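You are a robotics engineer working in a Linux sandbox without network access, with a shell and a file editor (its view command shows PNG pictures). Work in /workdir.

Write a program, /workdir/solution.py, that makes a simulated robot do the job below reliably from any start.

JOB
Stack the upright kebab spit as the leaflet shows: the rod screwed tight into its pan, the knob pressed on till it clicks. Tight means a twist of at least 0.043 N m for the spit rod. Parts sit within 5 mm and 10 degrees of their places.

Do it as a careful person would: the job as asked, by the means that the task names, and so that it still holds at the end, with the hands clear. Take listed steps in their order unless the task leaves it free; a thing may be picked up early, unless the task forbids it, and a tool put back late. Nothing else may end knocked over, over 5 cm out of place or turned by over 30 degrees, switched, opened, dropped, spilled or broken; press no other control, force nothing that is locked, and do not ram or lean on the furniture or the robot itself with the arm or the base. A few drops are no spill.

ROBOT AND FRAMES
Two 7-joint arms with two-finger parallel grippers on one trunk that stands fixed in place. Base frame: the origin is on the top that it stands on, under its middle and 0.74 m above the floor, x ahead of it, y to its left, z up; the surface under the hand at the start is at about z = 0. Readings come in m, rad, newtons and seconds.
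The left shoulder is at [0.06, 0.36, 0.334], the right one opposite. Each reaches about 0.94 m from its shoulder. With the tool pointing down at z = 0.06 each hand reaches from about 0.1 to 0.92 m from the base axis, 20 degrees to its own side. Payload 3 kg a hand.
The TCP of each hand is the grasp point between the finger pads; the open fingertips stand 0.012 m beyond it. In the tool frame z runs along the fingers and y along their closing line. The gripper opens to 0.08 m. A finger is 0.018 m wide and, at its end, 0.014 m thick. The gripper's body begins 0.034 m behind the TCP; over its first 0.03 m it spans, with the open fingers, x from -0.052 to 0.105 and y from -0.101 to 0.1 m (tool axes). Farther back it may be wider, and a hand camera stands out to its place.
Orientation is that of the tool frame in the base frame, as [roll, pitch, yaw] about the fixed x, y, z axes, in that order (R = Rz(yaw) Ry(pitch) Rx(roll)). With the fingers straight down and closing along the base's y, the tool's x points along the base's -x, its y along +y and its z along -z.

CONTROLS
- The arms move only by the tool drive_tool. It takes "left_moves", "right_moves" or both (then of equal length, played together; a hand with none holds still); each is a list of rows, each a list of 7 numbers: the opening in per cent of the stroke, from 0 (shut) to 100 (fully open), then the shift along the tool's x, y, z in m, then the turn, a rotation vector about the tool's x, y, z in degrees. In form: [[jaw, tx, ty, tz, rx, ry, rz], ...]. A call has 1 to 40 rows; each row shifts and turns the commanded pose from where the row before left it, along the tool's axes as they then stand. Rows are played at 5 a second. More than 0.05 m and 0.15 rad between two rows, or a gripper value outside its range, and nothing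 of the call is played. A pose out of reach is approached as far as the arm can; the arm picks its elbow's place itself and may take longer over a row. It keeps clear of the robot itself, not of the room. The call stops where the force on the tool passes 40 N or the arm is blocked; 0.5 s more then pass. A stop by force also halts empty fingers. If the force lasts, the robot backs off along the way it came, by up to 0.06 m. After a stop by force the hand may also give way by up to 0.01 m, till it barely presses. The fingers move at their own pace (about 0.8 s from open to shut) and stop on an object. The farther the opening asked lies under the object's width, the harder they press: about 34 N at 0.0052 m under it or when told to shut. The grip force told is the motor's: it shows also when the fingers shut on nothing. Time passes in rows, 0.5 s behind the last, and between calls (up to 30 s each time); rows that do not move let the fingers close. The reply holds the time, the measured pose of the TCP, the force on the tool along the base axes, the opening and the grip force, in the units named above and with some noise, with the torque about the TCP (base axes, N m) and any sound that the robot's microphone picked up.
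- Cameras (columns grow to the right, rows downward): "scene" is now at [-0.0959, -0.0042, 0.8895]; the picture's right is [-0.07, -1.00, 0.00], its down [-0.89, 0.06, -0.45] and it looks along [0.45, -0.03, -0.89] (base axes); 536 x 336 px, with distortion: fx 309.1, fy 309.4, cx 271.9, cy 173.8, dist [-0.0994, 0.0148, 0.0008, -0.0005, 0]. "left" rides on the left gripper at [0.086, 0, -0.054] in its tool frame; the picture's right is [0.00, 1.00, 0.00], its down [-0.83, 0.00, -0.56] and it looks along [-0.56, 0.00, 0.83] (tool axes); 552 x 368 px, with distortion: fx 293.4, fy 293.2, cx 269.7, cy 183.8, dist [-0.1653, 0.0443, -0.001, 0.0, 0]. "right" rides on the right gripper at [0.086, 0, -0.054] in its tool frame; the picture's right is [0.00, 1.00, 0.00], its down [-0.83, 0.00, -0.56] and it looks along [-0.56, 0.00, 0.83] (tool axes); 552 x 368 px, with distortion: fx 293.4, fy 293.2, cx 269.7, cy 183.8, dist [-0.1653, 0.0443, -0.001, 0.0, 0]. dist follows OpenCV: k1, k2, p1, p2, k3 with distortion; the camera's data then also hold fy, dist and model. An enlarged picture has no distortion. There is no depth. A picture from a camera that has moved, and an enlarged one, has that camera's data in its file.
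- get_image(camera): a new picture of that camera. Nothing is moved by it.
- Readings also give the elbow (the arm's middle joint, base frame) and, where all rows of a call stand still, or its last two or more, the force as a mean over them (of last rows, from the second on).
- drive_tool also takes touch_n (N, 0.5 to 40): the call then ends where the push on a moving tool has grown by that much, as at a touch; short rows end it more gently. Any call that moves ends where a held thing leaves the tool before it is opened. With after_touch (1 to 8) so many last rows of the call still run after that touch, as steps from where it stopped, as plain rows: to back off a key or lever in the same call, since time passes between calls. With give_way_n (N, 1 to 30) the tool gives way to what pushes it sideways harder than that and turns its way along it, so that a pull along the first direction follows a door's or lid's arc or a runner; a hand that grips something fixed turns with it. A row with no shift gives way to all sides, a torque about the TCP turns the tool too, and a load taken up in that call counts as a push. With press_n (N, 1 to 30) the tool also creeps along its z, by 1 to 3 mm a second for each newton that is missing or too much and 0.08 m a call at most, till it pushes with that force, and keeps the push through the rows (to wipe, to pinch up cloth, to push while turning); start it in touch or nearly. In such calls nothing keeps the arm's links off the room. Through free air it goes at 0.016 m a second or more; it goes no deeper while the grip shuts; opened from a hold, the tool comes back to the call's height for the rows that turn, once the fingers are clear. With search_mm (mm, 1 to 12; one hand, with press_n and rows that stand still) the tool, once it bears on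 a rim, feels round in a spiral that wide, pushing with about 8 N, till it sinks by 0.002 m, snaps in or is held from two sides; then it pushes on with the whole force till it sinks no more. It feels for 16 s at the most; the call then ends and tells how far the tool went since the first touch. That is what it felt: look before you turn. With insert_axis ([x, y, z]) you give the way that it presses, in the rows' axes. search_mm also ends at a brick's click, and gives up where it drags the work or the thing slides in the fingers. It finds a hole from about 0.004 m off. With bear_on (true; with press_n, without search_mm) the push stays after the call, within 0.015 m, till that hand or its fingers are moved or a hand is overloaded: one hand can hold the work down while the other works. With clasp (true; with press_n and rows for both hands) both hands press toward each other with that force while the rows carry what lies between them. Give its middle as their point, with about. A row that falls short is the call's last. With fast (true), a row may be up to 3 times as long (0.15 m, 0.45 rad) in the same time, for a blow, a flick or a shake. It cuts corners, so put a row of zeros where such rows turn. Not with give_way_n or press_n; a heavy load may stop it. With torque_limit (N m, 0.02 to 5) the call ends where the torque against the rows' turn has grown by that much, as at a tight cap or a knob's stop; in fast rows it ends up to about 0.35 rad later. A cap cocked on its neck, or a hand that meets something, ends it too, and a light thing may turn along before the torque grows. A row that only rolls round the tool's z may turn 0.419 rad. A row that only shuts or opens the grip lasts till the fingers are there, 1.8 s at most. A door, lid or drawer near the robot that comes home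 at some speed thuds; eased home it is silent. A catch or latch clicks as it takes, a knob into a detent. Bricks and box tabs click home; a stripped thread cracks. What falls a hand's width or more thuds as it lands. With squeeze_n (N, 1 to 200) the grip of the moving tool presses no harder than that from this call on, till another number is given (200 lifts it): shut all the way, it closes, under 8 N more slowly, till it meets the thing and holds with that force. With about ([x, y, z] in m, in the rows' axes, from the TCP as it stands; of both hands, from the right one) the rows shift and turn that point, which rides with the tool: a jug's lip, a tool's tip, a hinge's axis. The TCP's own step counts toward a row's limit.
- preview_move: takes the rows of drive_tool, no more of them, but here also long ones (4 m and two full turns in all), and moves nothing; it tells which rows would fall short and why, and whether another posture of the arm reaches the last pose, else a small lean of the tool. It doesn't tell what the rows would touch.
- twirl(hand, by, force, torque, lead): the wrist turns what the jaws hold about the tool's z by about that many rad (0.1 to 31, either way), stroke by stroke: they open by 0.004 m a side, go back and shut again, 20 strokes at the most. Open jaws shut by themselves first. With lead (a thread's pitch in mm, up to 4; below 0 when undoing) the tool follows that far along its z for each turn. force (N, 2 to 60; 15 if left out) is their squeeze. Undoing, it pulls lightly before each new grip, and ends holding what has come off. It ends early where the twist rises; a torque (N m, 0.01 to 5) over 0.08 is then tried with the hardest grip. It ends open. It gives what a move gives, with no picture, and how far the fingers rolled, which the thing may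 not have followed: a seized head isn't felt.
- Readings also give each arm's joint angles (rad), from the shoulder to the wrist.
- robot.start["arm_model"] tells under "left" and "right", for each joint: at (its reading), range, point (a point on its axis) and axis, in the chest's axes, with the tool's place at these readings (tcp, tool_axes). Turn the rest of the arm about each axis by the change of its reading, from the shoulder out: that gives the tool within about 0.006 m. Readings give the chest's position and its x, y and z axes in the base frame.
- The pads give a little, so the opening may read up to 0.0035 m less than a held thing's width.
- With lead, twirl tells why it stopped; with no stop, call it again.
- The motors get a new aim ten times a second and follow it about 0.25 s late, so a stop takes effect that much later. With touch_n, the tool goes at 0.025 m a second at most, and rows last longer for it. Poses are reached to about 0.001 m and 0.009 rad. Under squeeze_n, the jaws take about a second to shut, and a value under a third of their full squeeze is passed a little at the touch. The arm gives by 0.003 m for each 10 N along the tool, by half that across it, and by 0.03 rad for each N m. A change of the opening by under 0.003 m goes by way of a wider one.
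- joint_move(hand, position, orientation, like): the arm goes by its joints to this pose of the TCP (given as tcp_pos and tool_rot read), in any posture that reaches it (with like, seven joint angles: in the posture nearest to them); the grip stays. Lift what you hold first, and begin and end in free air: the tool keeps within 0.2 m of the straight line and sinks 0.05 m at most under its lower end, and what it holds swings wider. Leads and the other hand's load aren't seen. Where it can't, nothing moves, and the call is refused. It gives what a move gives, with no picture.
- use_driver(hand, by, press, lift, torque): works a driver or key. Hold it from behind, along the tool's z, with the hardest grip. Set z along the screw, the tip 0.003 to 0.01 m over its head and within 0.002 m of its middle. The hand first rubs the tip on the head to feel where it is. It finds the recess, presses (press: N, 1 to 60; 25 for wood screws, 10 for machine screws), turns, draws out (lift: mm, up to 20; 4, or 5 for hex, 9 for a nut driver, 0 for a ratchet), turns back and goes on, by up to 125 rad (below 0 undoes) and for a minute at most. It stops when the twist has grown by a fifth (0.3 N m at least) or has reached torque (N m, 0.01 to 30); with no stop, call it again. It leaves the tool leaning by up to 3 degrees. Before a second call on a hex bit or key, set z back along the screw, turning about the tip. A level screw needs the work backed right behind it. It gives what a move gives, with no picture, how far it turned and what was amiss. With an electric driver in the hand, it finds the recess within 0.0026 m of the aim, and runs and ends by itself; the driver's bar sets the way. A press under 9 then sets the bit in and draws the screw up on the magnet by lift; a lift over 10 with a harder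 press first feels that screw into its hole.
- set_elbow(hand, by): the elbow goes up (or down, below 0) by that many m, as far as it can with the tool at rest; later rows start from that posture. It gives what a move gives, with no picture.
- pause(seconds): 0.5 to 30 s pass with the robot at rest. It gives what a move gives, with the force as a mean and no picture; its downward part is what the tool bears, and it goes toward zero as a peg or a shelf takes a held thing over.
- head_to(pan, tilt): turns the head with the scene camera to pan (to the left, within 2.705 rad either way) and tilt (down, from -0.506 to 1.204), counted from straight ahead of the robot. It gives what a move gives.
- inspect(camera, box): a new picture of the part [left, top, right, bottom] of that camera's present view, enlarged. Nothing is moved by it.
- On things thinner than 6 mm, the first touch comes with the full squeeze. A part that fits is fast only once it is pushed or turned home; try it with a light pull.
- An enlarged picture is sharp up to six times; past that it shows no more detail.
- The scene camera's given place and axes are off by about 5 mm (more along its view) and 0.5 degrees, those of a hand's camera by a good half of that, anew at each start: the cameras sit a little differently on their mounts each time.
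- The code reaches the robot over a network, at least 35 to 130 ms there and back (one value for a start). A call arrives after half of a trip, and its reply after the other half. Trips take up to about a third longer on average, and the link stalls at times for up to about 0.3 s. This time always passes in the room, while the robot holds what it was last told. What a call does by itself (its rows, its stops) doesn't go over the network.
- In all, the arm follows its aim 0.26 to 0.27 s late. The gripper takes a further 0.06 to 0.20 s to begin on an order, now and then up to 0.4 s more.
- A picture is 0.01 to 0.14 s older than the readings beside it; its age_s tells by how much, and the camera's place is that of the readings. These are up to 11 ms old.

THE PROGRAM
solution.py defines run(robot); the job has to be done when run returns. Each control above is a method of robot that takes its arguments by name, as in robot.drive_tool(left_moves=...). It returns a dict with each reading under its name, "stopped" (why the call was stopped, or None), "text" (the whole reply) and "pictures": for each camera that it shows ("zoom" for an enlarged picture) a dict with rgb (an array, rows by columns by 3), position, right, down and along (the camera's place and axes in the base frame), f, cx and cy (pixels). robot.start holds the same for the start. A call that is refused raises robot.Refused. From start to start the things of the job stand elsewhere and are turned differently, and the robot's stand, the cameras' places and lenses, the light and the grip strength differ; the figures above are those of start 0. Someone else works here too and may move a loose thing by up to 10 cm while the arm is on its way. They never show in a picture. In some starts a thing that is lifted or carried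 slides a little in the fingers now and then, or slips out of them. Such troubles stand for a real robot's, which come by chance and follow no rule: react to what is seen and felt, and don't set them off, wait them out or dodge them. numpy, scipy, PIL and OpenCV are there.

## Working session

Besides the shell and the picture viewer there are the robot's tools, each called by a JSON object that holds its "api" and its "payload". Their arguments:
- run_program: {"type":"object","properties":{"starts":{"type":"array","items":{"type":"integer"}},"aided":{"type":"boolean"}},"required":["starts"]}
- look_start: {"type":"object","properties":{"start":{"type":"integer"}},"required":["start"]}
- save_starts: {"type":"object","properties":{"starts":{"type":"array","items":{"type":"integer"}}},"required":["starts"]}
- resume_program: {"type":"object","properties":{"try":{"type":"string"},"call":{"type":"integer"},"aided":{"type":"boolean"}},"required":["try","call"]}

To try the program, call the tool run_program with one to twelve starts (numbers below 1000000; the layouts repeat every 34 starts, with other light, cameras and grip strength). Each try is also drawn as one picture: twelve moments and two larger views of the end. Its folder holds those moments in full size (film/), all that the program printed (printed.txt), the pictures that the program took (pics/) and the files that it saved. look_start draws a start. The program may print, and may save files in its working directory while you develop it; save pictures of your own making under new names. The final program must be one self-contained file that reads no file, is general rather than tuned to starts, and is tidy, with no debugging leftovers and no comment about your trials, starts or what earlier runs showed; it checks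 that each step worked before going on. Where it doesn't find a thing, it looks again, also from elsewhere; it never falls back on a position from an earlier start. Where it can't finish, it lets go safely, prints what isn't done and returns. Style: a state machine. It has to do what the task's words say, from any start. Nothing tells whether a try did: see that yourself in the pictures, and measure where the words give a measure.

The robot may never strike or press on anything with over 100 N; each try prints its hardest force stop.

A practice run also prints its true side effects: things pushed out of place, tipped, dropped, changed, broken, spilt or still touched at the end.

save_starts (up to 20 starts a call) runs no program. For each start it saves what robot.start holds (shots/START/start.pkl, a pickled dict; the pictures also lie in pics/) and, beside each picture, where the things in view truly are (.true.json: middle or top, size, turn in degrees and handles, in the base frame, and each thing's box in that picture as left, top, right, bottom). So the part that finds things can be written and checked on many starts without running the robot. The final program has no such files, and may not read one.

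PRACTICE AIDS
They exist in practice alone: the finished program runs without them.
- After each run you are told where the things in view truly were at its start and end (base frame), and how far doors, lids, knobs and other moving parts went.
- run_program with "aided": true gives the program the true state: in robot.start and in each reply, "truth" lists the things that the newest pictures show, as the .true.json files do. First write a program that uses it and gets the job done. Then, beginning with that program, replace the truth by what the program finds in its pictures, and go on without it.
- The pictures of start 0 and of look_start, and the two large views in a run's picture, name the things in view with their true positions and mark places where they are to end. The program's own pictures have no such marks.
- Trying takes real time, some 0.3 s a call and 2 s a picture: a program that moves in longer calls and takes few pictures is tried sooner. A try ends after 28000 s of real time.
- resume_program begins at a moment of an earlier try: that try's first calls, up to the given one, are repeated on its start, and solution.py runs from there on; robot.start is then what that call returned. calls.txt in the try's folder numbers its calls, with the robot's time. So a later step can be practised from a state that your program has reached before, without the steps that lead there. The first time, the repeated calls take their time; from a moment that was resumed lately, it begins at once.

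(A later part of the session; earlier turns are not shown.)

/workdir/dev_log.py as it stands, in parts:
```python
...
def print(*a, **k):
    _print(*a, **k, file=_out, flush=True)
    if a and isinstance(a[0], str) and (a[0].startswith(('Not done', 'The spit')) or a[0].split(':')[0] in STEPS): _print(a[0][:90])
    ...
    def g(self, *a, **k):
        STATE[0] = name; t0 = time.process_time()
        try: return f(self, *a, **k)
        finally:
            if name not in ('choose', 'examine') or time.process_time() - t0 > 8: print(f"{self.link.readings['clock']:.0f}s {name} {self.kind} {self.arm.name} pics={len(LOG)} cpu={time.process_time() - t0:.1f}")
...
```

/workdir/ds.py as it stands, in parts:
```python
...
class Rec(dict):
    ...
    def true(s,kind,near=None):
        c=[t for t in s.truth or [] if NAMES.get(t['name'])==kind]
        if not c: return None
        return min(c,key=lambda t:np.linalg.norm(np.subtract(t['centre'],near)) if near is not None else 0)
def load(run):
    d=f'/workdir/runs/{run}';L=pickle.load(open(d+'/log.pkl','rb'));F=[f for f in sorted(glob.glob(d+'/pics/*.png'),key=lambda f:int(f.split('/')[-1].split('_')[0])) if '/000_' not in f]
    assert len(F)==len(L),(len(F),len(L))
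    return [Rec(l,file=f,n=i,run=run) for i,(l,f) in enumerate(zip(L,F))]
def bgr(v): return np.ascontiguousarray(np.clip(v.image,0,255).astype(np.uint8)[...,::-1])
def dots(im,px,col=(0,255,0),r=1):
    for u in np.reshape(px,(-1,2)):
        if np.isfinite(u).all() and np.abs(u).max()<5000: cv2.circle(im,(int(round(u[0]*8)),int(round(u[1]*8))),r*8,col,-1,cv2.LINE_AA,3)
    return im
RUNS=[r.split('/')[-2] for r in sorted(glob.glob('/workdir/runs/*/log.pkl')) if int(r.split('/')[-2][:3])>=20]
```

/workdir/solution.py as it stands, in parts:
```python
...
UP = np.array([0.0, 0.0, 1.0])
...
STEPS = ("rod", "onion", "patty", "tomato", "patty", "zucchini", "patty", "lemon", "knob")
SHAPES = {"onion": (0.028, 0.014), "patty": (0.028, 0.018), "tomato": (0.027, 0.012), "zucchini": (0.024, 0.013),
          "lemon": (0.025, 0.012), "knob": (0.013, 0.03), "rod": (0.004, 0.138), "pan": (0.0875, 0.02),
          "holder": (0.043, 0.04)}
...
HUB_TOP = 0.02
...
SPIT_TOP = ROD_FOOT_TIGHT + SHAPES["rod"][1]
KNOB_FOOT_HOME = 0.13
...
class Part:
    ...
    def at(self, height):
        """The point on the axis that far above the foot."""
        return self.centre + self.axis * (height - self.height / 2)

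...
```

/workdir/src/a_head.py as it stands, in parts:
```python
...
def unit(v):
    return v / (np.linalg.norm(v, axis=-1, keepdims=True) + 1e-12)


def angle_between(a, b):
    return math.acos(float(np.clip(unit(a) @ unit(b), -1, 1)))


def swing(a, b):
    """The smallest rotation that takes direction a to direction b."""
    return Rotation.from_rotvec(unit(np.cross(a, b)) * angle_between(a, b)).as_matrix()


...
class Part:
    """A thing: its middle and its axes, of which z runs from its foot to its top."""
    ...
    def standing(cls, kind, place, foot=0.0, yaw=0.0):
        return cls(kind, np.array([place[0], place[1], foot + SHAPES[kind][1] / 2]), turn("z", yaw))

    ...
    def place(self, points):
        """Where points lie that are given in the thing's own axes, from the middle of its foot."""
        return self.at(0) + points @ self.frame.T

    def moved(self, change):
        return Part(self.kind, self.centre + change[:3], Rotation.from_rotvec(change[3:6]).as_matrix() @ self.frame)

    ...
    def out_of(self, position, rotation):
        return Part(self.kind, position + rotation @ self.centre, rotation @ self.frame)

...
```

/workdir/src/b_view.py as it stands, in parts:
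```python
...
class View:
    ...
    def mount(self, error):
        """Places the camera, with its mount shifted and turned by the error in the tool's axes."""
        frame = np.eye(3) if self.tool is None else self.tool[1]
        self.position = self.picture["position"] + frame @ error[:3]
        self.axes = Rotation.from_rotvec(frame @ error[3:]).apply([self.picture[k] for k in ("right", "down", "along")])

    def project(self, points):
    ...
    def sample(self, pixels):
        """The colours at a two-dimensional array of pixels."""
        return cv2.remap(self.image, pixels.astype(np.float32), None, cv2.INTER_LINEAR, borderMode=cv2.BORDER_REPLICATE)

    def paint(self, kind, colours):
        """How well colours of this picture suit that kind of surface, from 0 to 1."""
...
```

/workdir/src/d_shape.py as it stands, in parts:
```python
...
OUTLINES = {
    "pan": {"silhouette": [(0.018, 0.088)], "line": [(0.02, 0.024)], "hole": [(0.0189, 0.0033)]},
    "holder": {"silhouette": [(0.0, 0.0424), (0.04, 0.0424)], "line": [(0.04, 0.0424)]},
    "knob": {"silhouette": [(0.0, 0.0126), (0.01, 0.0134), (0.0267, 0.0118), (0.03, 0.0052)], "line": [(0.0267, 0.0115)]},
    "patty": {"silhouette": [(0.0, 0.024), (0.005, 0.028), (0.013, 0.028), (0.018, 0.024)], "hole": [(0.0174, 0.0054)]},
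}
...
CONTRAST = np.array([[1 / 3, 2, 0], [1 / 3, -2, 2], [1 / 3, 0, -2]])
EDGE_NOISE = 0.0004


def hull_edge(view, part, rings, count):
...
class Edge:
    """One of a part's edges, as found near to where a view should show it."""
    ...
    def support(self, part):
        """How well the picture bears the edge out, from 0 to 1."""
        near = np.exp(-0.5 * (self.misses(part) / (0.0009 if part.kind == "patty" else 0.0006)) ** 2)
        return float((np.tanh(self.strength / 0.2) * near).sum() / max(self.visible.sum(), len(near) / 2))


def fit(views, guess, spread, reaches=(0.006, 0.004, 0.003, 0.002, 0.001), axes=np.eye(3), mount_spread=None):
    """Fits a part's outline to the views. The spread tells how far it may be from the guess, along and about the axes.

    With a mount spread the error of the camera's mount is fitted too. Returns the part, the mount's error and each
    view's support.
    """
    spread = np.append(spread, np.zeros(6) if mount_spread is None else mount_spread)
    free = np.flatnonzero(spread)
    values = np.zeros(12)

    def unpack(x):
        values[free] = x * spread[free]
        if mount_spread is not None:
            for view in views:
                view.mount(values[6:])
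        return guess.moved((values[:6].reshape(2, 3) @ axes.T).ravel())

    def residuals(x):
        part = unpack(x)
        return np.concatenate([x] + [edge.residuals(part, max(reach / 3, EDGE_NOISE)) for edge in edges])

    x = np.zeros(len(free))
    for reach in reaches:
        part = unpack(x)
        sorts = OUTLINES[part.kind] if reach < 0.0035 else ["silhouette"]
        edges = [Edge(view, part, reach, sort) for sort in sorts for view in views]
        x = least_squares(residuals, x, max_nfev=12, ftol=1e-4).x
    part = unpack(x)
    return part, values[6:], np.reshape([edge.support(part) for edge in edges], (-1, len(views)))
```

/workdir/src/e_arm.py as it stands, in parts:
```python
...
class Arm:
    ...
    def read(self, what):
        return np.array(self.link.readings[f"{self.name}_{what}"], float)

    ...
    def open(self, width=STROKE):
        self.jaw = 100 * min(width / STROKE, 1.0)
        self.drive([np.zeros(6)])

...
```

View /workdir/tmp/a.png

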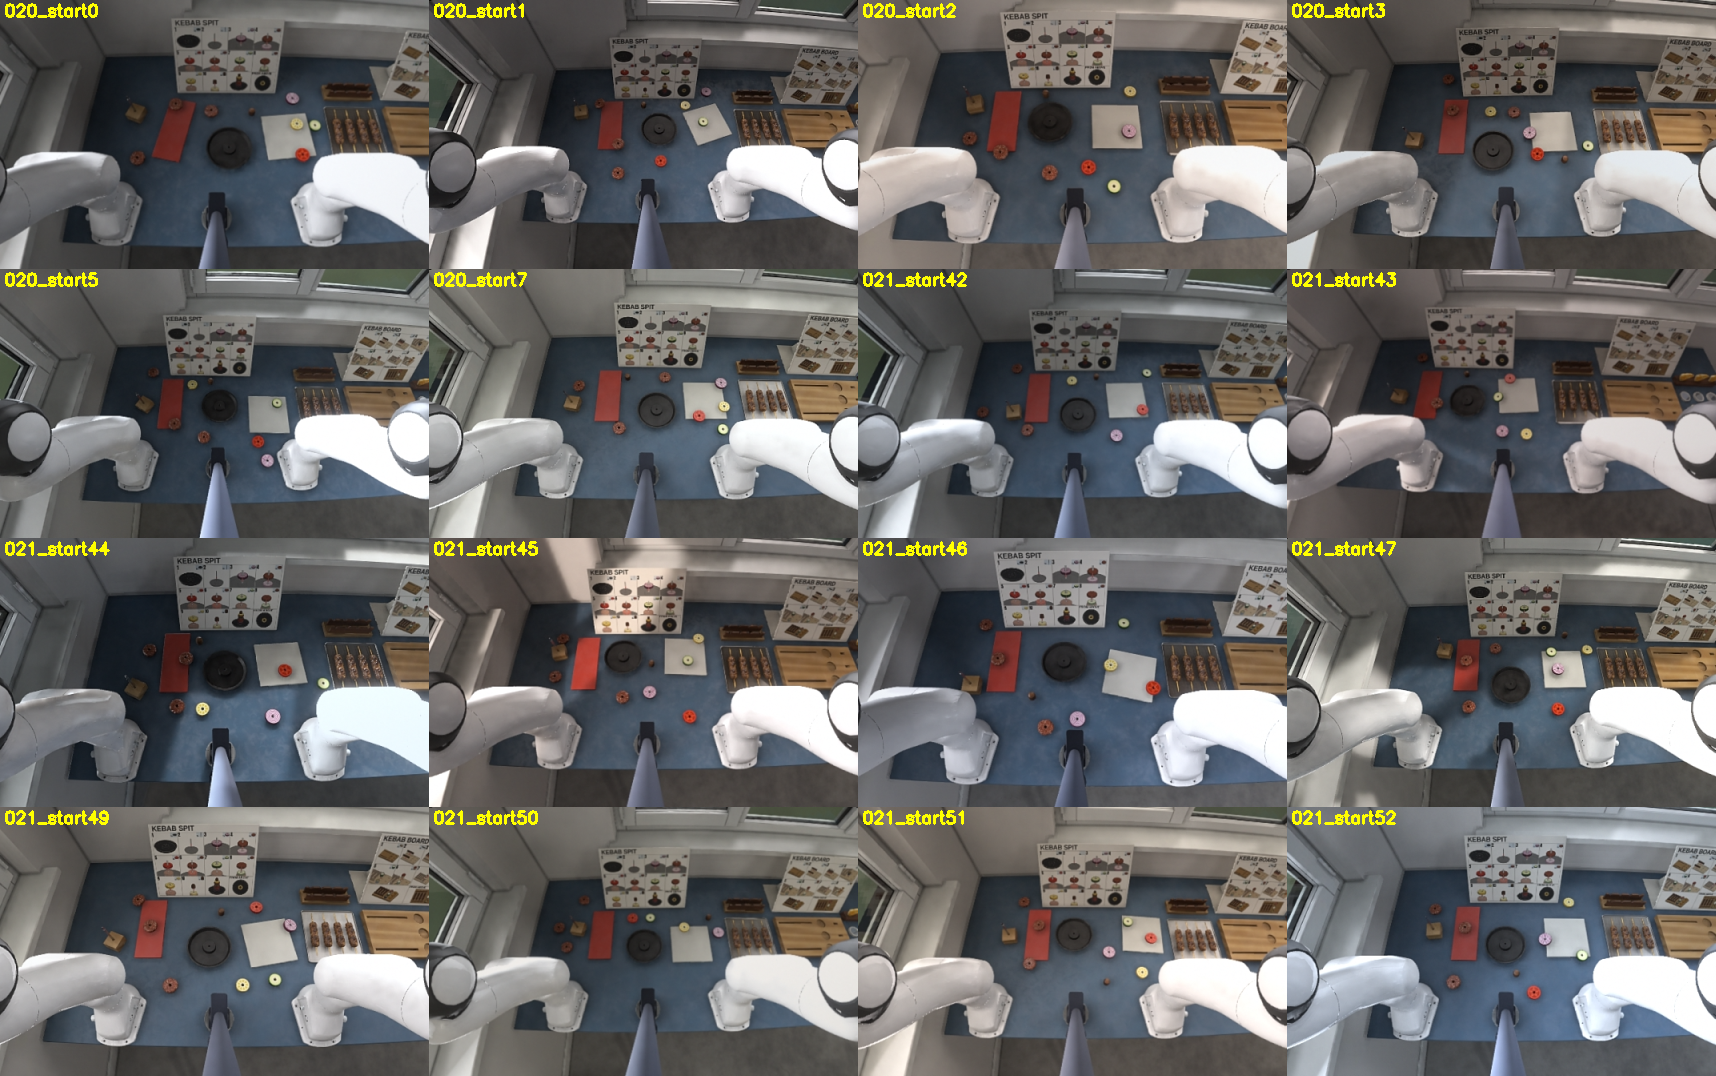

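```bash
cd /workdir && cp -r src tmp/src_before_rewrite && python3 - <<'E'
import re
s=open('src/d_shape.py').read()
i=s.index('def fit(views')
s=s[:i]+'''def fit(views, guess, spread, reaches=WIDE, axes=np.eye(3), sorts=None, mount_spread=None):
    """Fits a part's outline to the views. The spread tells how far it may be from the guess, along and about the axes.

    With a mount spread the error of the camera's mount is fitted too. Returns the part and each view's support.
    """
    sorts = [sort for sort in OUTLINES[guess.kind] if not sorts or sort in sorts]
    spread = np.append(spread, mount_spread or np.zeros(6))
    free = np.flatnonzero(spread)
    values = np.zeros(12)

    def unpack(x):
        values[free] = x * spread[free]
        if mount_spread:
            for view in views:
                view.mount(values[6:].copy())
        return guess.moved((values[:6].reshape(2, 3) @ axes.T).ravel())

    def residuals(x):
        part = unpack(x)
        return np.concatenate([x] + [edge.residuals(part, max(reach / 3, EDGE_NOISE)) for edge in edges])

    x = np.zeros(len(free))
    for reach in reaches:
        part = unpack(x)
        edges = [Edge(view, part, reach, sort) for sort in (sorts if reach <= NARROW[0] else sorts[:1]) for view in views]
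        x = least_squares(residuals, x, max_nfev=12, ftol=1e-4).x
    part = unpack(x)
    return part, np.reshape([edge.support(part) for edge in edges], (-1, len(views))).mean(0)
'''
s=s.replace('EDGE_NOISE = 0.0004\n','EDGE_NOISE = 0.0004\nWIDE, NARROW = (0.006, 0.004, 0.003, 0.002, 0.001), (0.003, 0.002, 0.001, 0.001)\n')
s=s.replace('''    "patty": {"silh''','''    "rod": {"line": [(0.012, 0.004), (0.12, 0.004)]},\n    "patty": {"silh''')
open('src/d_shape.py','w').write(s)
s=open('src/b_view.py').read()
s=s.replace('''        frame = np.eye(3) if self.tool is None else self.tool[1]
''','''        self.mount_error = error
        frame = np.eye(3) if self.tool is None else self.tool[1]
''')
open('src/b_view.py','w').write(s)
E
cat > t27.py <<'E'
exec(open('shapefit.py').read())
M=pickle.load(open('tmp/mounts.pkl','rb'))
ims=[]
for run in RUNS[:6]:
    R=load(run); V=[r for r in R if r.state=='verify']
    for r in V:
        v=r.view(M[run,r.cam]); pan,sp=fit([v],Part.standing('pan',r.pan),[.01,.01,0,0,0,0],sorts=['silhouette'])
        out=f'{run[9:]} {r.kind:8s} pan {sp[0]:.2f} {((pan.centre-r.pan)[:2]*1000).round(1)}'
        for step in (r.step,r.step+1):
            if step in(0,9): continue
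            kind=STEPS[step]; foot=HUB_TOP+sum(SHAPES[k][1] for k in STEPS[1:step]) if kind!='knob' else KNOB_FOOT_HOME
            res=[]
            for f in np.arange(foot,.15,.008):
                p,s=fit([v],Part.standing(kind,pan.centre,f),[.001,.001,.003,.05,.05,0],NARROW,sorts=['silhouette','line'])
                a=np.radians(np.arange(0,360,10)); pts=p.place(np.array([[(q*p.radius*np.cos(t),q*p.radius*np.sin(t),p.height) for t in a] for q in(.4,.55,.7,.85)]))
                col=v.sample(v.project(pts)); res.append((s[0],p.at(0)[2]-foot,v.paint(kind,col).mean(),v.paint(STEPS[step-1] if step>1 else 'pan',col).mean()))
            o=max(res[1:],key=lambda x:x[0]*x[2],default=res[0])
            out+=f' | {kind[:3]} s={res[0][0]:.2f} dz={res[0][1]*1000:+.1f} paint {res[0][2]:.2f}/{res[0][3]:.2f}  other s={o[0]:.2f} dz={o[1]*1000:+.0f} {o[2]:.2f}'
        print(out)
E
python3 t27.py | sort -k2,2 -s
```

```text
0 knob     pan 0.78 [-0.4 -1.2] | kno s=0.82 dz=+0.4 paint 0.75/0.00  other s=0.44 dz=+3 0.66
1 knob     pan 0.66 [-0.4 -0.8] | kno s=0.82 dz=-0.5 paint 0.58/0.00  other s=0.82 dz=+0 0.58
2 knob     pan 0.72 [ 1.  -0.9] | kno s=0.73 dz=+1.1 paint 0.56/0.00  other s=0.33 dz=+7 0.36
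3 knob     pan 0.76 [-0.7  0.3] | kno s=0.79 dz=+0.1 paint 0.71/0.00  other s=0.80 dz=+1 0.71
5 knob     pan 0.72 [0.1 0.5] | kno s=0.73 dz=-0.1 paint 0.49/0.00  other s=0.36 dz=+7 0.25
7 knob     pan 0.73 [-0.3  0.7] | kno s=0.78 dz=+0.3 paint 0.47/0.00  other s=0.78 dz=+1 0.47
0 lemon    pan 0.76 [ 0. -1.] | lem s=0.83 dz=+1.5 paint 0.52/0.00  other s=0.85 dz=+2 0.52 | kno s=0.19 dz=-0.1 paint 0.00/0.05  other s=0.22 dz=+8 0.00
1 lemon    pan 0.76 [-0.3 -1. ] | lem s=0.81 dz=+2.1 paint 0.63/0.00  other s=0.83 dz=+3 0.62 | kno s=0.21 dz=-0.1 paint 0.00/0.28  other s=0.23 dz=+9 0.00
2 lemon    pan 0.72 [ 1.  -0.8] | lem s=0.87 dz=+2.6 paint 0.99/0.00  other s=0.89 dz=+4 0.99 | kno s=0.20 dz=+1.3 paint 0.00/0.33  other s=0.28 dz=+9 0.00
3 lemon    pan 0.80 [-1.   0.4] | lem s=0.83 dz=+0.8 paint 0.67/0.00  other s=0.87 dz=+2 0.67 | kno s=0.19 dz=+1.6 paint 0.00/0.15  other s=0.21 dz=+8 0.00
5 lemon    pan 0.73 [ 0.3 -0. ] | lem s=0.85 dz=+1.9 paint 0.99/0.00  other s=0.86 dz=+3 0.99 | kno s=0.25 dz=-0.7 paint 0.00/0.33  other s=0.22 dz=+9 0.00
7 lemon    pan 0.79 [-0.2  0.4] | lem s=0.87 dz=+2.1 paint 0.98/0.00  other s=0.90 dz=+3 0.98 | kno s=0.23 dz=+1.4 paint 0.00/0.38  other s=0.25 dz=+7 0.00
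0 onion    pan 0.93 [-0.1  0.4] | oni s=0.84 dz=+1.1 paint 1.00/0.00  other s=0.85 dz=+2 1.00 | pat s=0.26 dz=+1.1 paint 0.00/0.92  other s=0.25 dz=+7 0.00
1 onion    pan 0.92 [-1.1 -0.8] | oni s=0.82 dz=+0.5 paint 1.00/0.00  other s=0.83 dz=+2 1.00 | pat s=0.25 dz=-0.2 paint 0.00/0.92  other s=0.12 dz=+103 0.00
2 onion    pan 0.87 [-0.7 -0.3] | oni s=0.83 dz=+0.6 paint 1.00/0.00  other s=0.84 dz=+2 1.00 | pat s=0.25 dz=-0.3 paint 0.00/0.90  other s=0.19 dz=+111 0.01
3 onion    pan 0.94 [-1.4 -0.8] | oni s=0.76 dz=+1.9 paint 1.00/0.00  other s=0.76 dz=+3 1.00 | pat s=0.25 dz=+0.7 paint 0.00/0.97  other s=0.24 dz=+7 0.00
5 onion    pan 0.90 [-1.  0.] | oni s=0.78 dz=+0.2 paint 1.00/0.00  other s=0.60 dz=+2 1.00 | pat s=0.25 dz=-1.4 paint 0.00/0.88  other s=0.17 dz=+103 0.20
7 onion    pan 0.84 [-1.8  0.8] | oni s=0.80 dz=+0.4 paint 1.00/0.00  other s=0.81 dz=+1 1.00 | pat s=0.22 dz=+0.3 paint 0.00/0.92  other s=0.21 dz=+6 0.00
0 patty    pan 0.92 [-0.2  0.5] | pat s=0.85 dz=+1.8 paint 0.90/0.00  other s=0.83 dz=+4 0.90 | tom s=0.65 dz=-4.5 paint 0.78/0.90  other s=0.27 dz=+7 0.62
0 patty    pan 0.95 [-0.3 -1.5] | pat s=0.80 dz=+0.3 paint 0.90/0.81  other s=0.82 dz=+2 0.88 | zuc s=0.26 dz=-2.8 paint 0.00/0.80  other s=0.26 dz=+6 0.00
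0 patty    pan 0.94 [-0.6 -1.5] | pat s=0.73 dz=+0.5 paint 0.90/0.00  other s=0.71 dz=+2 0.89 | lem s=0.36 dz=-3.6 paint 0.00/0.87  other s=0.27 dz=+6 0.01
1 patty    pan 0.91 [-0.9 -0.5] | pat s=0.84 dz=+1.6 paint 0.91/0.00  other s=0.84 dz=+4 0.91 | tom s=0.53 dz=-4.6 paint 0.73/0.91  other s=0.27 dz=+7 0.60
1 patty    pan 0.90 [-0.9 -0.7] | pat s=0.81 dz=+0.6 paint 0.96/0.78  other s=0.78 dz=+3 0.95 | zuc s=0.40 dz=-3.9 paint 0.01/0.92  other s=0.27 dz=+22 0.01
1 patty    pan 0.79 [-0.8 -0.5] | pat s=0.72 dz=-1.2 paint 0.84/0.00  other s=0.72 dz=+0 0.84 | lem s=0.25 dz=-2.2 paint 0.00/0.77  other s=0.25 dz=+9 0.00
2 patty    pan 0.88 [ 0.6 -0.7] | pat s=0.83 dz=+0.9 paint 0.97/0.00  other s=0.85 dz=+3 0.96 | tom s=0.50 dz=-6.6 paint 0.84/0.95  other s=0.32 dz=+7 0.64
2 patty    pan 0.85 [ 1.7 -0.8] | pat s=0.76 dz=+0.8 paint 0.89/0.81  other s=0.77 dz=+3 0.89 | zuc s=0.32 dz=-1.1 paint 0.00/0.85  other s=0.31 dz=+3 0.00
2 patty    pan 0.76 [ 0.6 -1.2] | pat s=0.79 dz=+1.9 paint 0.87/0.00  other s=0.79 dz=+3 0.86 | lem s=0.43 dz=-4.4 paint 0.00/0.90  other s=0.24 dz=+16 0.01
3 patty    pan 0.89 [-0.9 -0.8] | pat s=0.82 dz=+0.7 paint 0.80/0.01  other s=0.80 dz=+3 0.79 | tom s=0.57 dz=-5.5 paint 0.56/0.82  other s=0.25 dz=+6 0.44
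3 patty    pan 0.90 [-0.8  0.7] | pat s=0.83 dz=+0.3 paint 0.90/0.72  other s=0.81 dz=+2 0.90 | zuc s=0.30 dz=-0.8 paint 0.00/0.74  other s=0.24 dz=+16 0.01
3 patty    pan 0.80 [-0.4  0.3] | pat s=0.76 dz=+0.4 paint 0.84/0.00  other s=0.76 dz=+2 0.83 | lem s=0.41 dz=-6.5 paint 0.01/0.82  other s=0.23 dz=+8 0.01
5 patty    pan 0.88 [-0.4  0. ] | pat s=0.78 dz=+0.4 paint 0.86/0.01  other s=0.75 dz=+4 0.86 | tom s=0.59 dz=-3.0 paint 0.76/0.86  other s=0.58 dz=-1 0.76
5 patty    pan 0.91 [0.  1.5] | pat s=0.79 dz=+1.9 paint 0.85/0.70  other s=0.80 dz=+3 0.86 | zuc s=0.30 dz=-3.2 paint 0.00/0.82  other s=0.28 dz=+5 0.00
5 patty    pan 0.77 [-0.7 -0.4] | pat s=0.73 dz=+0.1 paint 0.88/0.00  other s=0.72 dz=+2 0.86 | lem s=0.32 dz=-3.1 paint 0.00/0.82  other s=0.22 dz=+8 0.00
7 patty    pan 0.89 [-1.1  0.8] | pat s=0.85 dz=-0.5 paint 0.93/0.00  other s=0.81 dz=+2 0.94 | tom s=0.60 dz=-6.6 paint 0.74/0.93  other s=0.25 dz=+7 0.57
7 patty    pan 0.89 [-0.   0.5] | pat s=0.84 dz=+0.7 paint 0.76/0.37  other s=0.84 dz=+2 0.75 | zuc s=0.31 dz=-3.7 paint 0.00/0.73  other s=0.29 dz=+17 0.01
7 patty    pan 0.80 [-1.2  0.9] | pat s=0.73 dz=+0.1 paint 0.85/0.01  other s=0.71 dz=+2 0.84 | lem s=0.26 dz=-2.2 paint 0.00/0.82  other s=0.23 dz=+6 0.01
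0 rod      pan 0.94 [-0.   0.6] | oni s=0.28 dz=-1.3 paint 0.19/1.00  other s=0.28 dz=+73 0.19
1 rod      pan 0.84 [-2.1 -2. ] | oni s=0.26 dz=-0.4 paint 0.13/1.00  other s=0.24 dz=+79 0.16
2 rod      pan 0.89 [-0.3 -0.4] | oni s=0.26 dz=-1.8 paint 0.08/0.98  other s=0.26 dz=+49 0.13
3 rod      pan 0.91 [-1. -1.] | oni s=0.28 dz=-0.7 paint 0.30/0.98  other s=0.27 dz=+77 0.32
5 rod      pan 0.93 [-0.6  0. ] | oni s=0.28 dz=-1.7 paint 0.17/1.00  other s=0.32 dz=+73 0.15
7 rod      pan 0.87 [-1.4  0.6] | oni s=0.27 dz=-0.6 paint 0.27/1.00  other s=0.24 dz=+8 0.28
0 tomato   pan 0.95 [-0.9 -1.5] | tom s=0.77 dz=+2.0 paint 0.94/0.00  other s=0.79 dz=+3 0.93 | pat s=0.21 dz=+1.4 paint 0.01/0.73  other s=0.14 dz=+17 0.01
1 tomato   pan 0.93 [-0.8  1.1] | tom s=0.80 dz=+2.3 paint 0.86/0.00  other s=0.81 dz=+3 0.87 | pat s=0.21 dz=+1.1 paint 0.01/0.65  other s=0.20 dz=+8 0.01
2 tomato   pan 0.87 [ 0.8 -0.9] | tom s=0.76 dz=+2.7 paint 0.96/0.01  other s=0.77 dz=+4 0.96 | pat s=0.20 dz=+0.6 paint 0.00/0.62  other s=0.12 dz=+79 0.13
3 tomato   pan 0.91 [-0.7  0.4] | tom s=0.78 dz=+0.9 paint 0.94/0.00  other s=0.80 dz=+2 0.94 | pat s=0.21 dz=+0.5 paint 0.00/0.68  other s=0.15 dz=+25 0.00
5 tomato   pan 0.83 [-0.1  0.4] | tom s=0.79 dz=+1.9 paint 0.88/0.00  other s=0.80 dz=+3 0.88 | pat s=0.19 dz=+1.0 paint 0.00/0.61  other s=0.15 dz=+17 0.00
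7 tomato   pan 0.90 [0.  0.2] | tom s=0.78 dz=+2.2 paint 0.92/0.00  other s=0.79 dz=+3 0.92 | pat s=0.20 dz=+2.0 paint 0.00/0.66  other s=0.13 dz=+40 0.00
0 zucchini pan 0.92 [-0.3 -1.1] | zuc s=0.85 dz=+0.1 paint 1.00/0.00  other s=0.85 dz=+1 1.00 | pat s=0.19 dz=+2.4 paint 0.00/0.45  other s=0.10 dz=+48 0.01
1 zucchini pan 0.93 [-0.8  0.9] | zuc s=0.89 dz=+1.9 paint 0.97/0.00  other s=0.89 dz=+3 0.97 | pat s=0.25 dz=-0.4 paint 0.00/0.63  other s=0.12 dz=+48 0.01
2 zucchini pan 0.93 [-0.7 -0.8] | zuc s=0.88 dz=+1.1 paint 0.97/0.00  other s=0.88 dz=+2 0.97 | pat s=0.20 dz=-0.6 paint 0.01/0.65  other s=0.22 dz=+14 0.01
3 zucchini pan 0.95 [-0.7  0.3] | zuc s=0.85 dz=+0.6 paint 0.98/0.00  other s=0.85 dz=+1 0.98 | pat s=0.19 dz=-1.2 paint 0.01/0.64  other s=0.19 dz=+9 0.01
5 zucchini pan 0.93 [-0.6 -0.3] | zuc s=0.88 dz=+0.5 paint 0.96/0.00  other s=0.88 dz=+1 0.96 | pat s=0.19 dz=+0.2 paint 0.01/0.65  other s=0.22 dz=+10 0.01
7 zucchini pan 0.79 [-0.3  0.2] | zuc s=0.88 dz=+1.1 paint 1.00/0.00  other s=0.89 dz=+2 1.00 | pat s=0.16 dz=+2.3 paint 0.00/0.39  other s=0.16 dz=+7 0.00
```

```bash
cd /workdir && cat >> src/d_shape.py <<'E'


def fit_loose(views, guess):
    """Fits a thing that lies somewhere near the guess. A small tilt is taken for noise."""
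    if guess.kind == "holder":
        guesses = [guess.moved([0, 0, 0, 0, 0, yaw]) for yaw in (0, np.pi / 6, -np.pi / 6)]
        return max((fit(views, g, [0.01, 0.01, 0, 0, 0, 0.3]) for g in guesses), key=lambda f: f[1].sum())
    part, support = fit(views, guess, [0.01, 0.01, 0.006, 0.15, 0.15, 0])
    if angle_between(part.axis, UP) < math.radians(15 if part.kind == "knob" else 4.5):
        upright = Part(part.kind, part.centre, np.eye(3))
        return fit(views, upright, [0.002, 0.002, 0.004, 0, 0, 0], NARROW)
    return part, support


def fit_held(view, grasped):
    """Fits a thing between the fingers: as it was grasped, unless it has clearly slid or tipped."""
    axes = view.tool[1]
    part, (support,) = fit([view], grasped, [0.002, 0.001, 0.002, 0.08, 0.08, 0], NARROW, axes)
    best = (support + 0.05, part)
    for slide, sink, tip in itertools.product((-0.007, 0, 0.007), (-0.005, 0, 0.005), (-0.3, 0, 0.3)):
        guess = grasped.moved(np.append(axes @ [slide, 0, sink], axes[:, 1] * tip))
        part, (support,) = fit([view], guess, [0.004, 0.002, 0.004, 0.15, 0.2, 0], axes=axes)
        best = max(best, (support - 3 * np.linalg.norm(part.centre - grasped.centre), part), key=lambda f: f[0])
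    return best[1], best[0]


def fit_on_spit(view, kind, pan, lowest):
    """The thing that the view shows on the spit with its foot at that height or above, or None."""
    angles = np.radians(np.arange(0, 360, 10))
    face = np.array([[(r * math.cos(a), r * math.sin(a), SHAPES[kind][1]) for a in angles] for r in (0.012, 0.016, 0.02)])
    best = (0.52, None)
    for foot in np.arange(lowest, SPIT_TOP + 0.004, 0.007):
        guess = Part.standing(kind, pan.centre, foot)
        tilt = 0.05 if foot == lowest else 0.15
        part, (support,) = fit([view], guess, [0.001, 0.001, 0.003, tilt, tilt, 0], NARROW, sorts=("silhouette", "line"))
        if kind == "tomato":
            support *= 1 - view.paint("patty", view.sample(view.project(part.place(face)))).mean()
        best = max(best, (support - 0.08 * (foot > lowest), part), key=lambda f: f[0])
    return best[1]


def find_thread(view, foot, reach):
    """The middle of the rod's bright thread, seen against the dark pan within reach of its foot, or None."""
    across = np.arange(-reach - 0.006, reach + 0.006, 0.0002)
    offsets = np.stack(np.meshgrid(across, across), -1)
    points = foot + offsets @ view.axes[:2]
    grey = view.sample(view.project(points)).mean(-1)
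    ground = cv2.morphologyEx(grey, cv2.MORPH_OPEN, np.ones((45, 45), np.uint8))
    shine = (grey - np.maximum(ground, np.median(grey))) / (np.median(grey) + 20)
    blob = cv2.blur(np.clip(shine, 0, 0.8), (15, 25)) * (np.linalg.norm(offsets, axis=-1) < reach)
    if blob.max() < 0.15:
        return None
    near = np.linalg.norm(offsets - offsets[np.unravel_index(blob.argmax(), blob.shape)], axis=-1) < 0.005
    return np.average(points[near], 0, np.clip(shine[near] - 0.2, 1e-6, 0.3))


def fit_held_rod(view, rod, reach):
    """Swings a held rod about the fingers till its thread lies where the view shows it. None if it shows none."""
    pivot = rod.at(float((view.tool[0] - rod.at(0)) @ rod.axis))
    thread = find_thread(view, rod.at(0), reach)
    if thread is None:
        return None
    ray = unit(thread - view.position)
    for _ in range(3):
        seen_at = rod.at(THREAD_MIDDLE - THREAD_RADIUS / math.tan(max(angle_between(ray, -rod.axis), 0.3)))
        hit = view.position + ray * ((seen_at - view.position) @ rod.axis) / (ray @ rod.axis)
        spin = swing(seen_at - pivot, hit - pivot)
        rod = Part("rod", pivot + spin @ (rod.centre - pivot), spin @ rod.frame)
    return rod
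E
sed -i 's/^EDGE_NOISE = 0.0004$/EDGE_NOISE = 0.0004\nTHREAD_MIDDLE, THREAD_RADIUS = 0.0055, 0.003/' src/d_shape.py
cat > t28.py <<'E'
exec(open('shapefit.py').read())
M=pickle.load(open('tmp/mounts.pkl','rb'))
rows=[]
for run in RUNS[:6]:
    R=load(run); H=[r for r in R if r.state=='carry' and r.kind=='rod' and r.control=='inspect'][0]; S=[r for r in R if r.state=='seat_rod']
    def rod(H):
        c,a=H.held; c=c*[1,0,1]; a=unit(a*[1,0,1]); return Part('rod',c,np.stack([np.cross([0,1,0],a),[0,1,0],a],1)).out_of(*H.tool)
    out=run; col=[]
    for r,reach in ((H,.02),(S[0],.008)):
        v=r.view(M[run,r.cam]); g=rod(r); p=fit_held_rod(v,g,reach); th=find_thread(v,g.at(0),reach)
        out+=f' | d={(r.tool[1].T@(p.at(0)-g.at(0))*1000).round(2)}'
        if r is S[0]:
            pan,s=fit([v],Part.standing('pan',r.pan),[.003,.003,0,0,0,0],NARROW,sorts=['line']); out+=f' to hub {((p.at(0)-pan.centre)[:2]*1000).round(2)} {s.round(2)}'
        im=np.clip(bgr(v)*1.5,0,255).astype(np.uint8); u=v.project(th); dots(im,u,(0,0,255)); dots(im,v.project(p.at(0)),(0,255,0)); 
        col.append(cv2.resize(cv2.getRectSubPix(im,(140,140),tuple(map(float,u))),(280,280)))
    for st in('screw_rod','verify'):
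        r=[r for r in R if r.state==st][0]; v=r.view(M[run,r.cam]); pan,s=fit([v],Part.standing('pan',r.pan),[.003,.003,0,0,0,0],sorts=['silhouette'])
        th=find_thread(v,pan.at(.02),.006); g=Part.standing('rod',pan.centre,.012)
        sup=[fit([v],g.moved(np.array([*d,0,0,0,0])),[.002,.002,0,.03,.03,0],NARROW)[1][0] for d in ((0,0),(.02,0),(-.02,0),(0,.02),(0,-.02))]
        out+=f' | {st} thread {th is not None} rod {np.round(sup,2)}'
        im=np.clip(bgr(v)*1.5,0,255).astype(np.uint8); col.append(cv2.resize(cv2.getRectSubPix(im,(70,70),tuple(map(float,v.project(pan.at(.02))))),(280,280)))
    print(out); rows.append(np.vstack(col))
    G=[r for r in R if r.kind=='rod' and r.state in('examine','grasp')]; V=[r.view(M[run,r.cam]) for r in G]; t=G[0].true('rod')['centre']
    h,s=fit_loose(V,Part.standing('holder',t)); g=Part.standing('rod',h.centre,.006)
    print('    holder',((h.centre-t)[:2]*1000).round(1),s.round(2),[fit(V,g.moved(np.array([*d,0,0,0,0])),[.002,.002,0,.03,.03,0],NARROW)[1].round(2) for d in ((0,0),(.02,0),(-.02,0),(0,.02),(0,-.02))])
cv2.imwrite('tmp/a.png',np.hstack(rows))
E
python3 t28.py
```

```text
020_start0 | d=[-2.26 -0.94 -0.03] | d=[-1.32 -0.6  -0.01] to hub [0.19 0.07] [0.78] | screw_rod thread True rod [0.8  0.4  0.35 0.51 0.35] | verify thread False rod [0.68 0.39 0.31 0.36 0.46]
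    holder [0.4 0.9] [0.81 0.83 0.77] [array([0.74, 0.77, 0.72]), array([0.5 , 0.29, 0.34]), array([0.41, 0.29, 0.3 ]), array([0.29, 0.31, 0.2 ]), array([0.31, 0.41, 0.32])]
020_start1 | d=[-0.07 -0.52 -0.  ] | d=[ 0.    0.02 -0.  ] to hub [0.94 0.81] [0.8] | screw_rod thread True rod [0.8  0.61 0.48 0.33 0.34] | verify thread False rod [0.7  0.61 0.51 0.36 0.34]
    holder [-0.  -1.6] [0.75 0.76 0.8 ] [array([0.75, 0.68, 0.7 ]), array([0.28, 0.49, 0.5 ]), array([0.29, 0.4 , 0.37]), array([0.53, 0.36, 0.31]), array([0.28, 0.26, 0.3 ])]
020_start2 | d=[-0.11 -1.05 -0.  ] | d=[-0.93 -0.61 -0.01] to hub [-0.48 -0.38] [0.79] | screw_rod thread True rod [0.75 0.34 0.41 0.39 0.31] | verify thread False rod [0.71 0.36 0.39 0.43 0.43]
    holder [-0.3 -0.5] [0.85 0.87 0.88] [array([0.56, 0.72, 0.76]), array([0.3 , 0.5 , 0.27]), array([0.28, 0.45, 0.31]), array([0.5 , 0.3 , 0.27]), array([0.35, 0.26, 0.3 ])]
020_start3 | d=[-1.76  0.8   0.26] | d=[-2.    0.87  0.3 ] to hub [-2.14  0.05] [0.78] | screw_rod thread True rod [0.6  0.36 0.31 0.38 0.31] | verify thread False rod [0.74 0.3  0.37 0.29 0.35]
    holder [-0.3 -0.4] [0.8  0.76 0.82] [array([0.72, 0.68, 0.74]), array([0.26, 0.31, 0.27]), array([0.25, 0.32, 0.26]), array([0.5 , 0.25, 0.49]), array([0.27, 0.3 , 0.24])]
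020_start5 | d=[-0.83 -1.79  0.12] | d=[-0.65 -0.56  0.1 ] to hub [-1.11 -0.32] [0.72] | screw_rod thread True rod [0.88 0.37 0.38 0.53 0.52] | verify thread True rod [0.82 0.42 0.39 0.54 0.5 ]
    holder [-0.1  0.9] [0.77 0.8  0.89] [array([0.66, 0.77, 0.74]), array([0.3 , 0.4 , 0.37]), array([0.29, 0.4 , 0.34]), array([0.35, 0.27, 0.31]), array([0.42, 0.3 , 0.29])]
020_start7 | d=[-1.13 -0.87 -0.01] | d=[-2.4  -0.24 -0.02] to hub [-2.34  1.45] [0.81] | screw_rod thread True rod [0.83 0.47 0.43 0.31 0.42] | verify thread False rod [0.87 0.42 0.33 0.51 0.45]
    holder [-0.7  1. ] [0.89 0.87 0.71] [array([0.64, 0.71, 0.68]), array([0.28, 0.39, 0.43]), array([0.28, 0.51, 0.3 ]), array([0.53, 0.26, 0.28]), array([0.42, 0.27, 0.26])]
```

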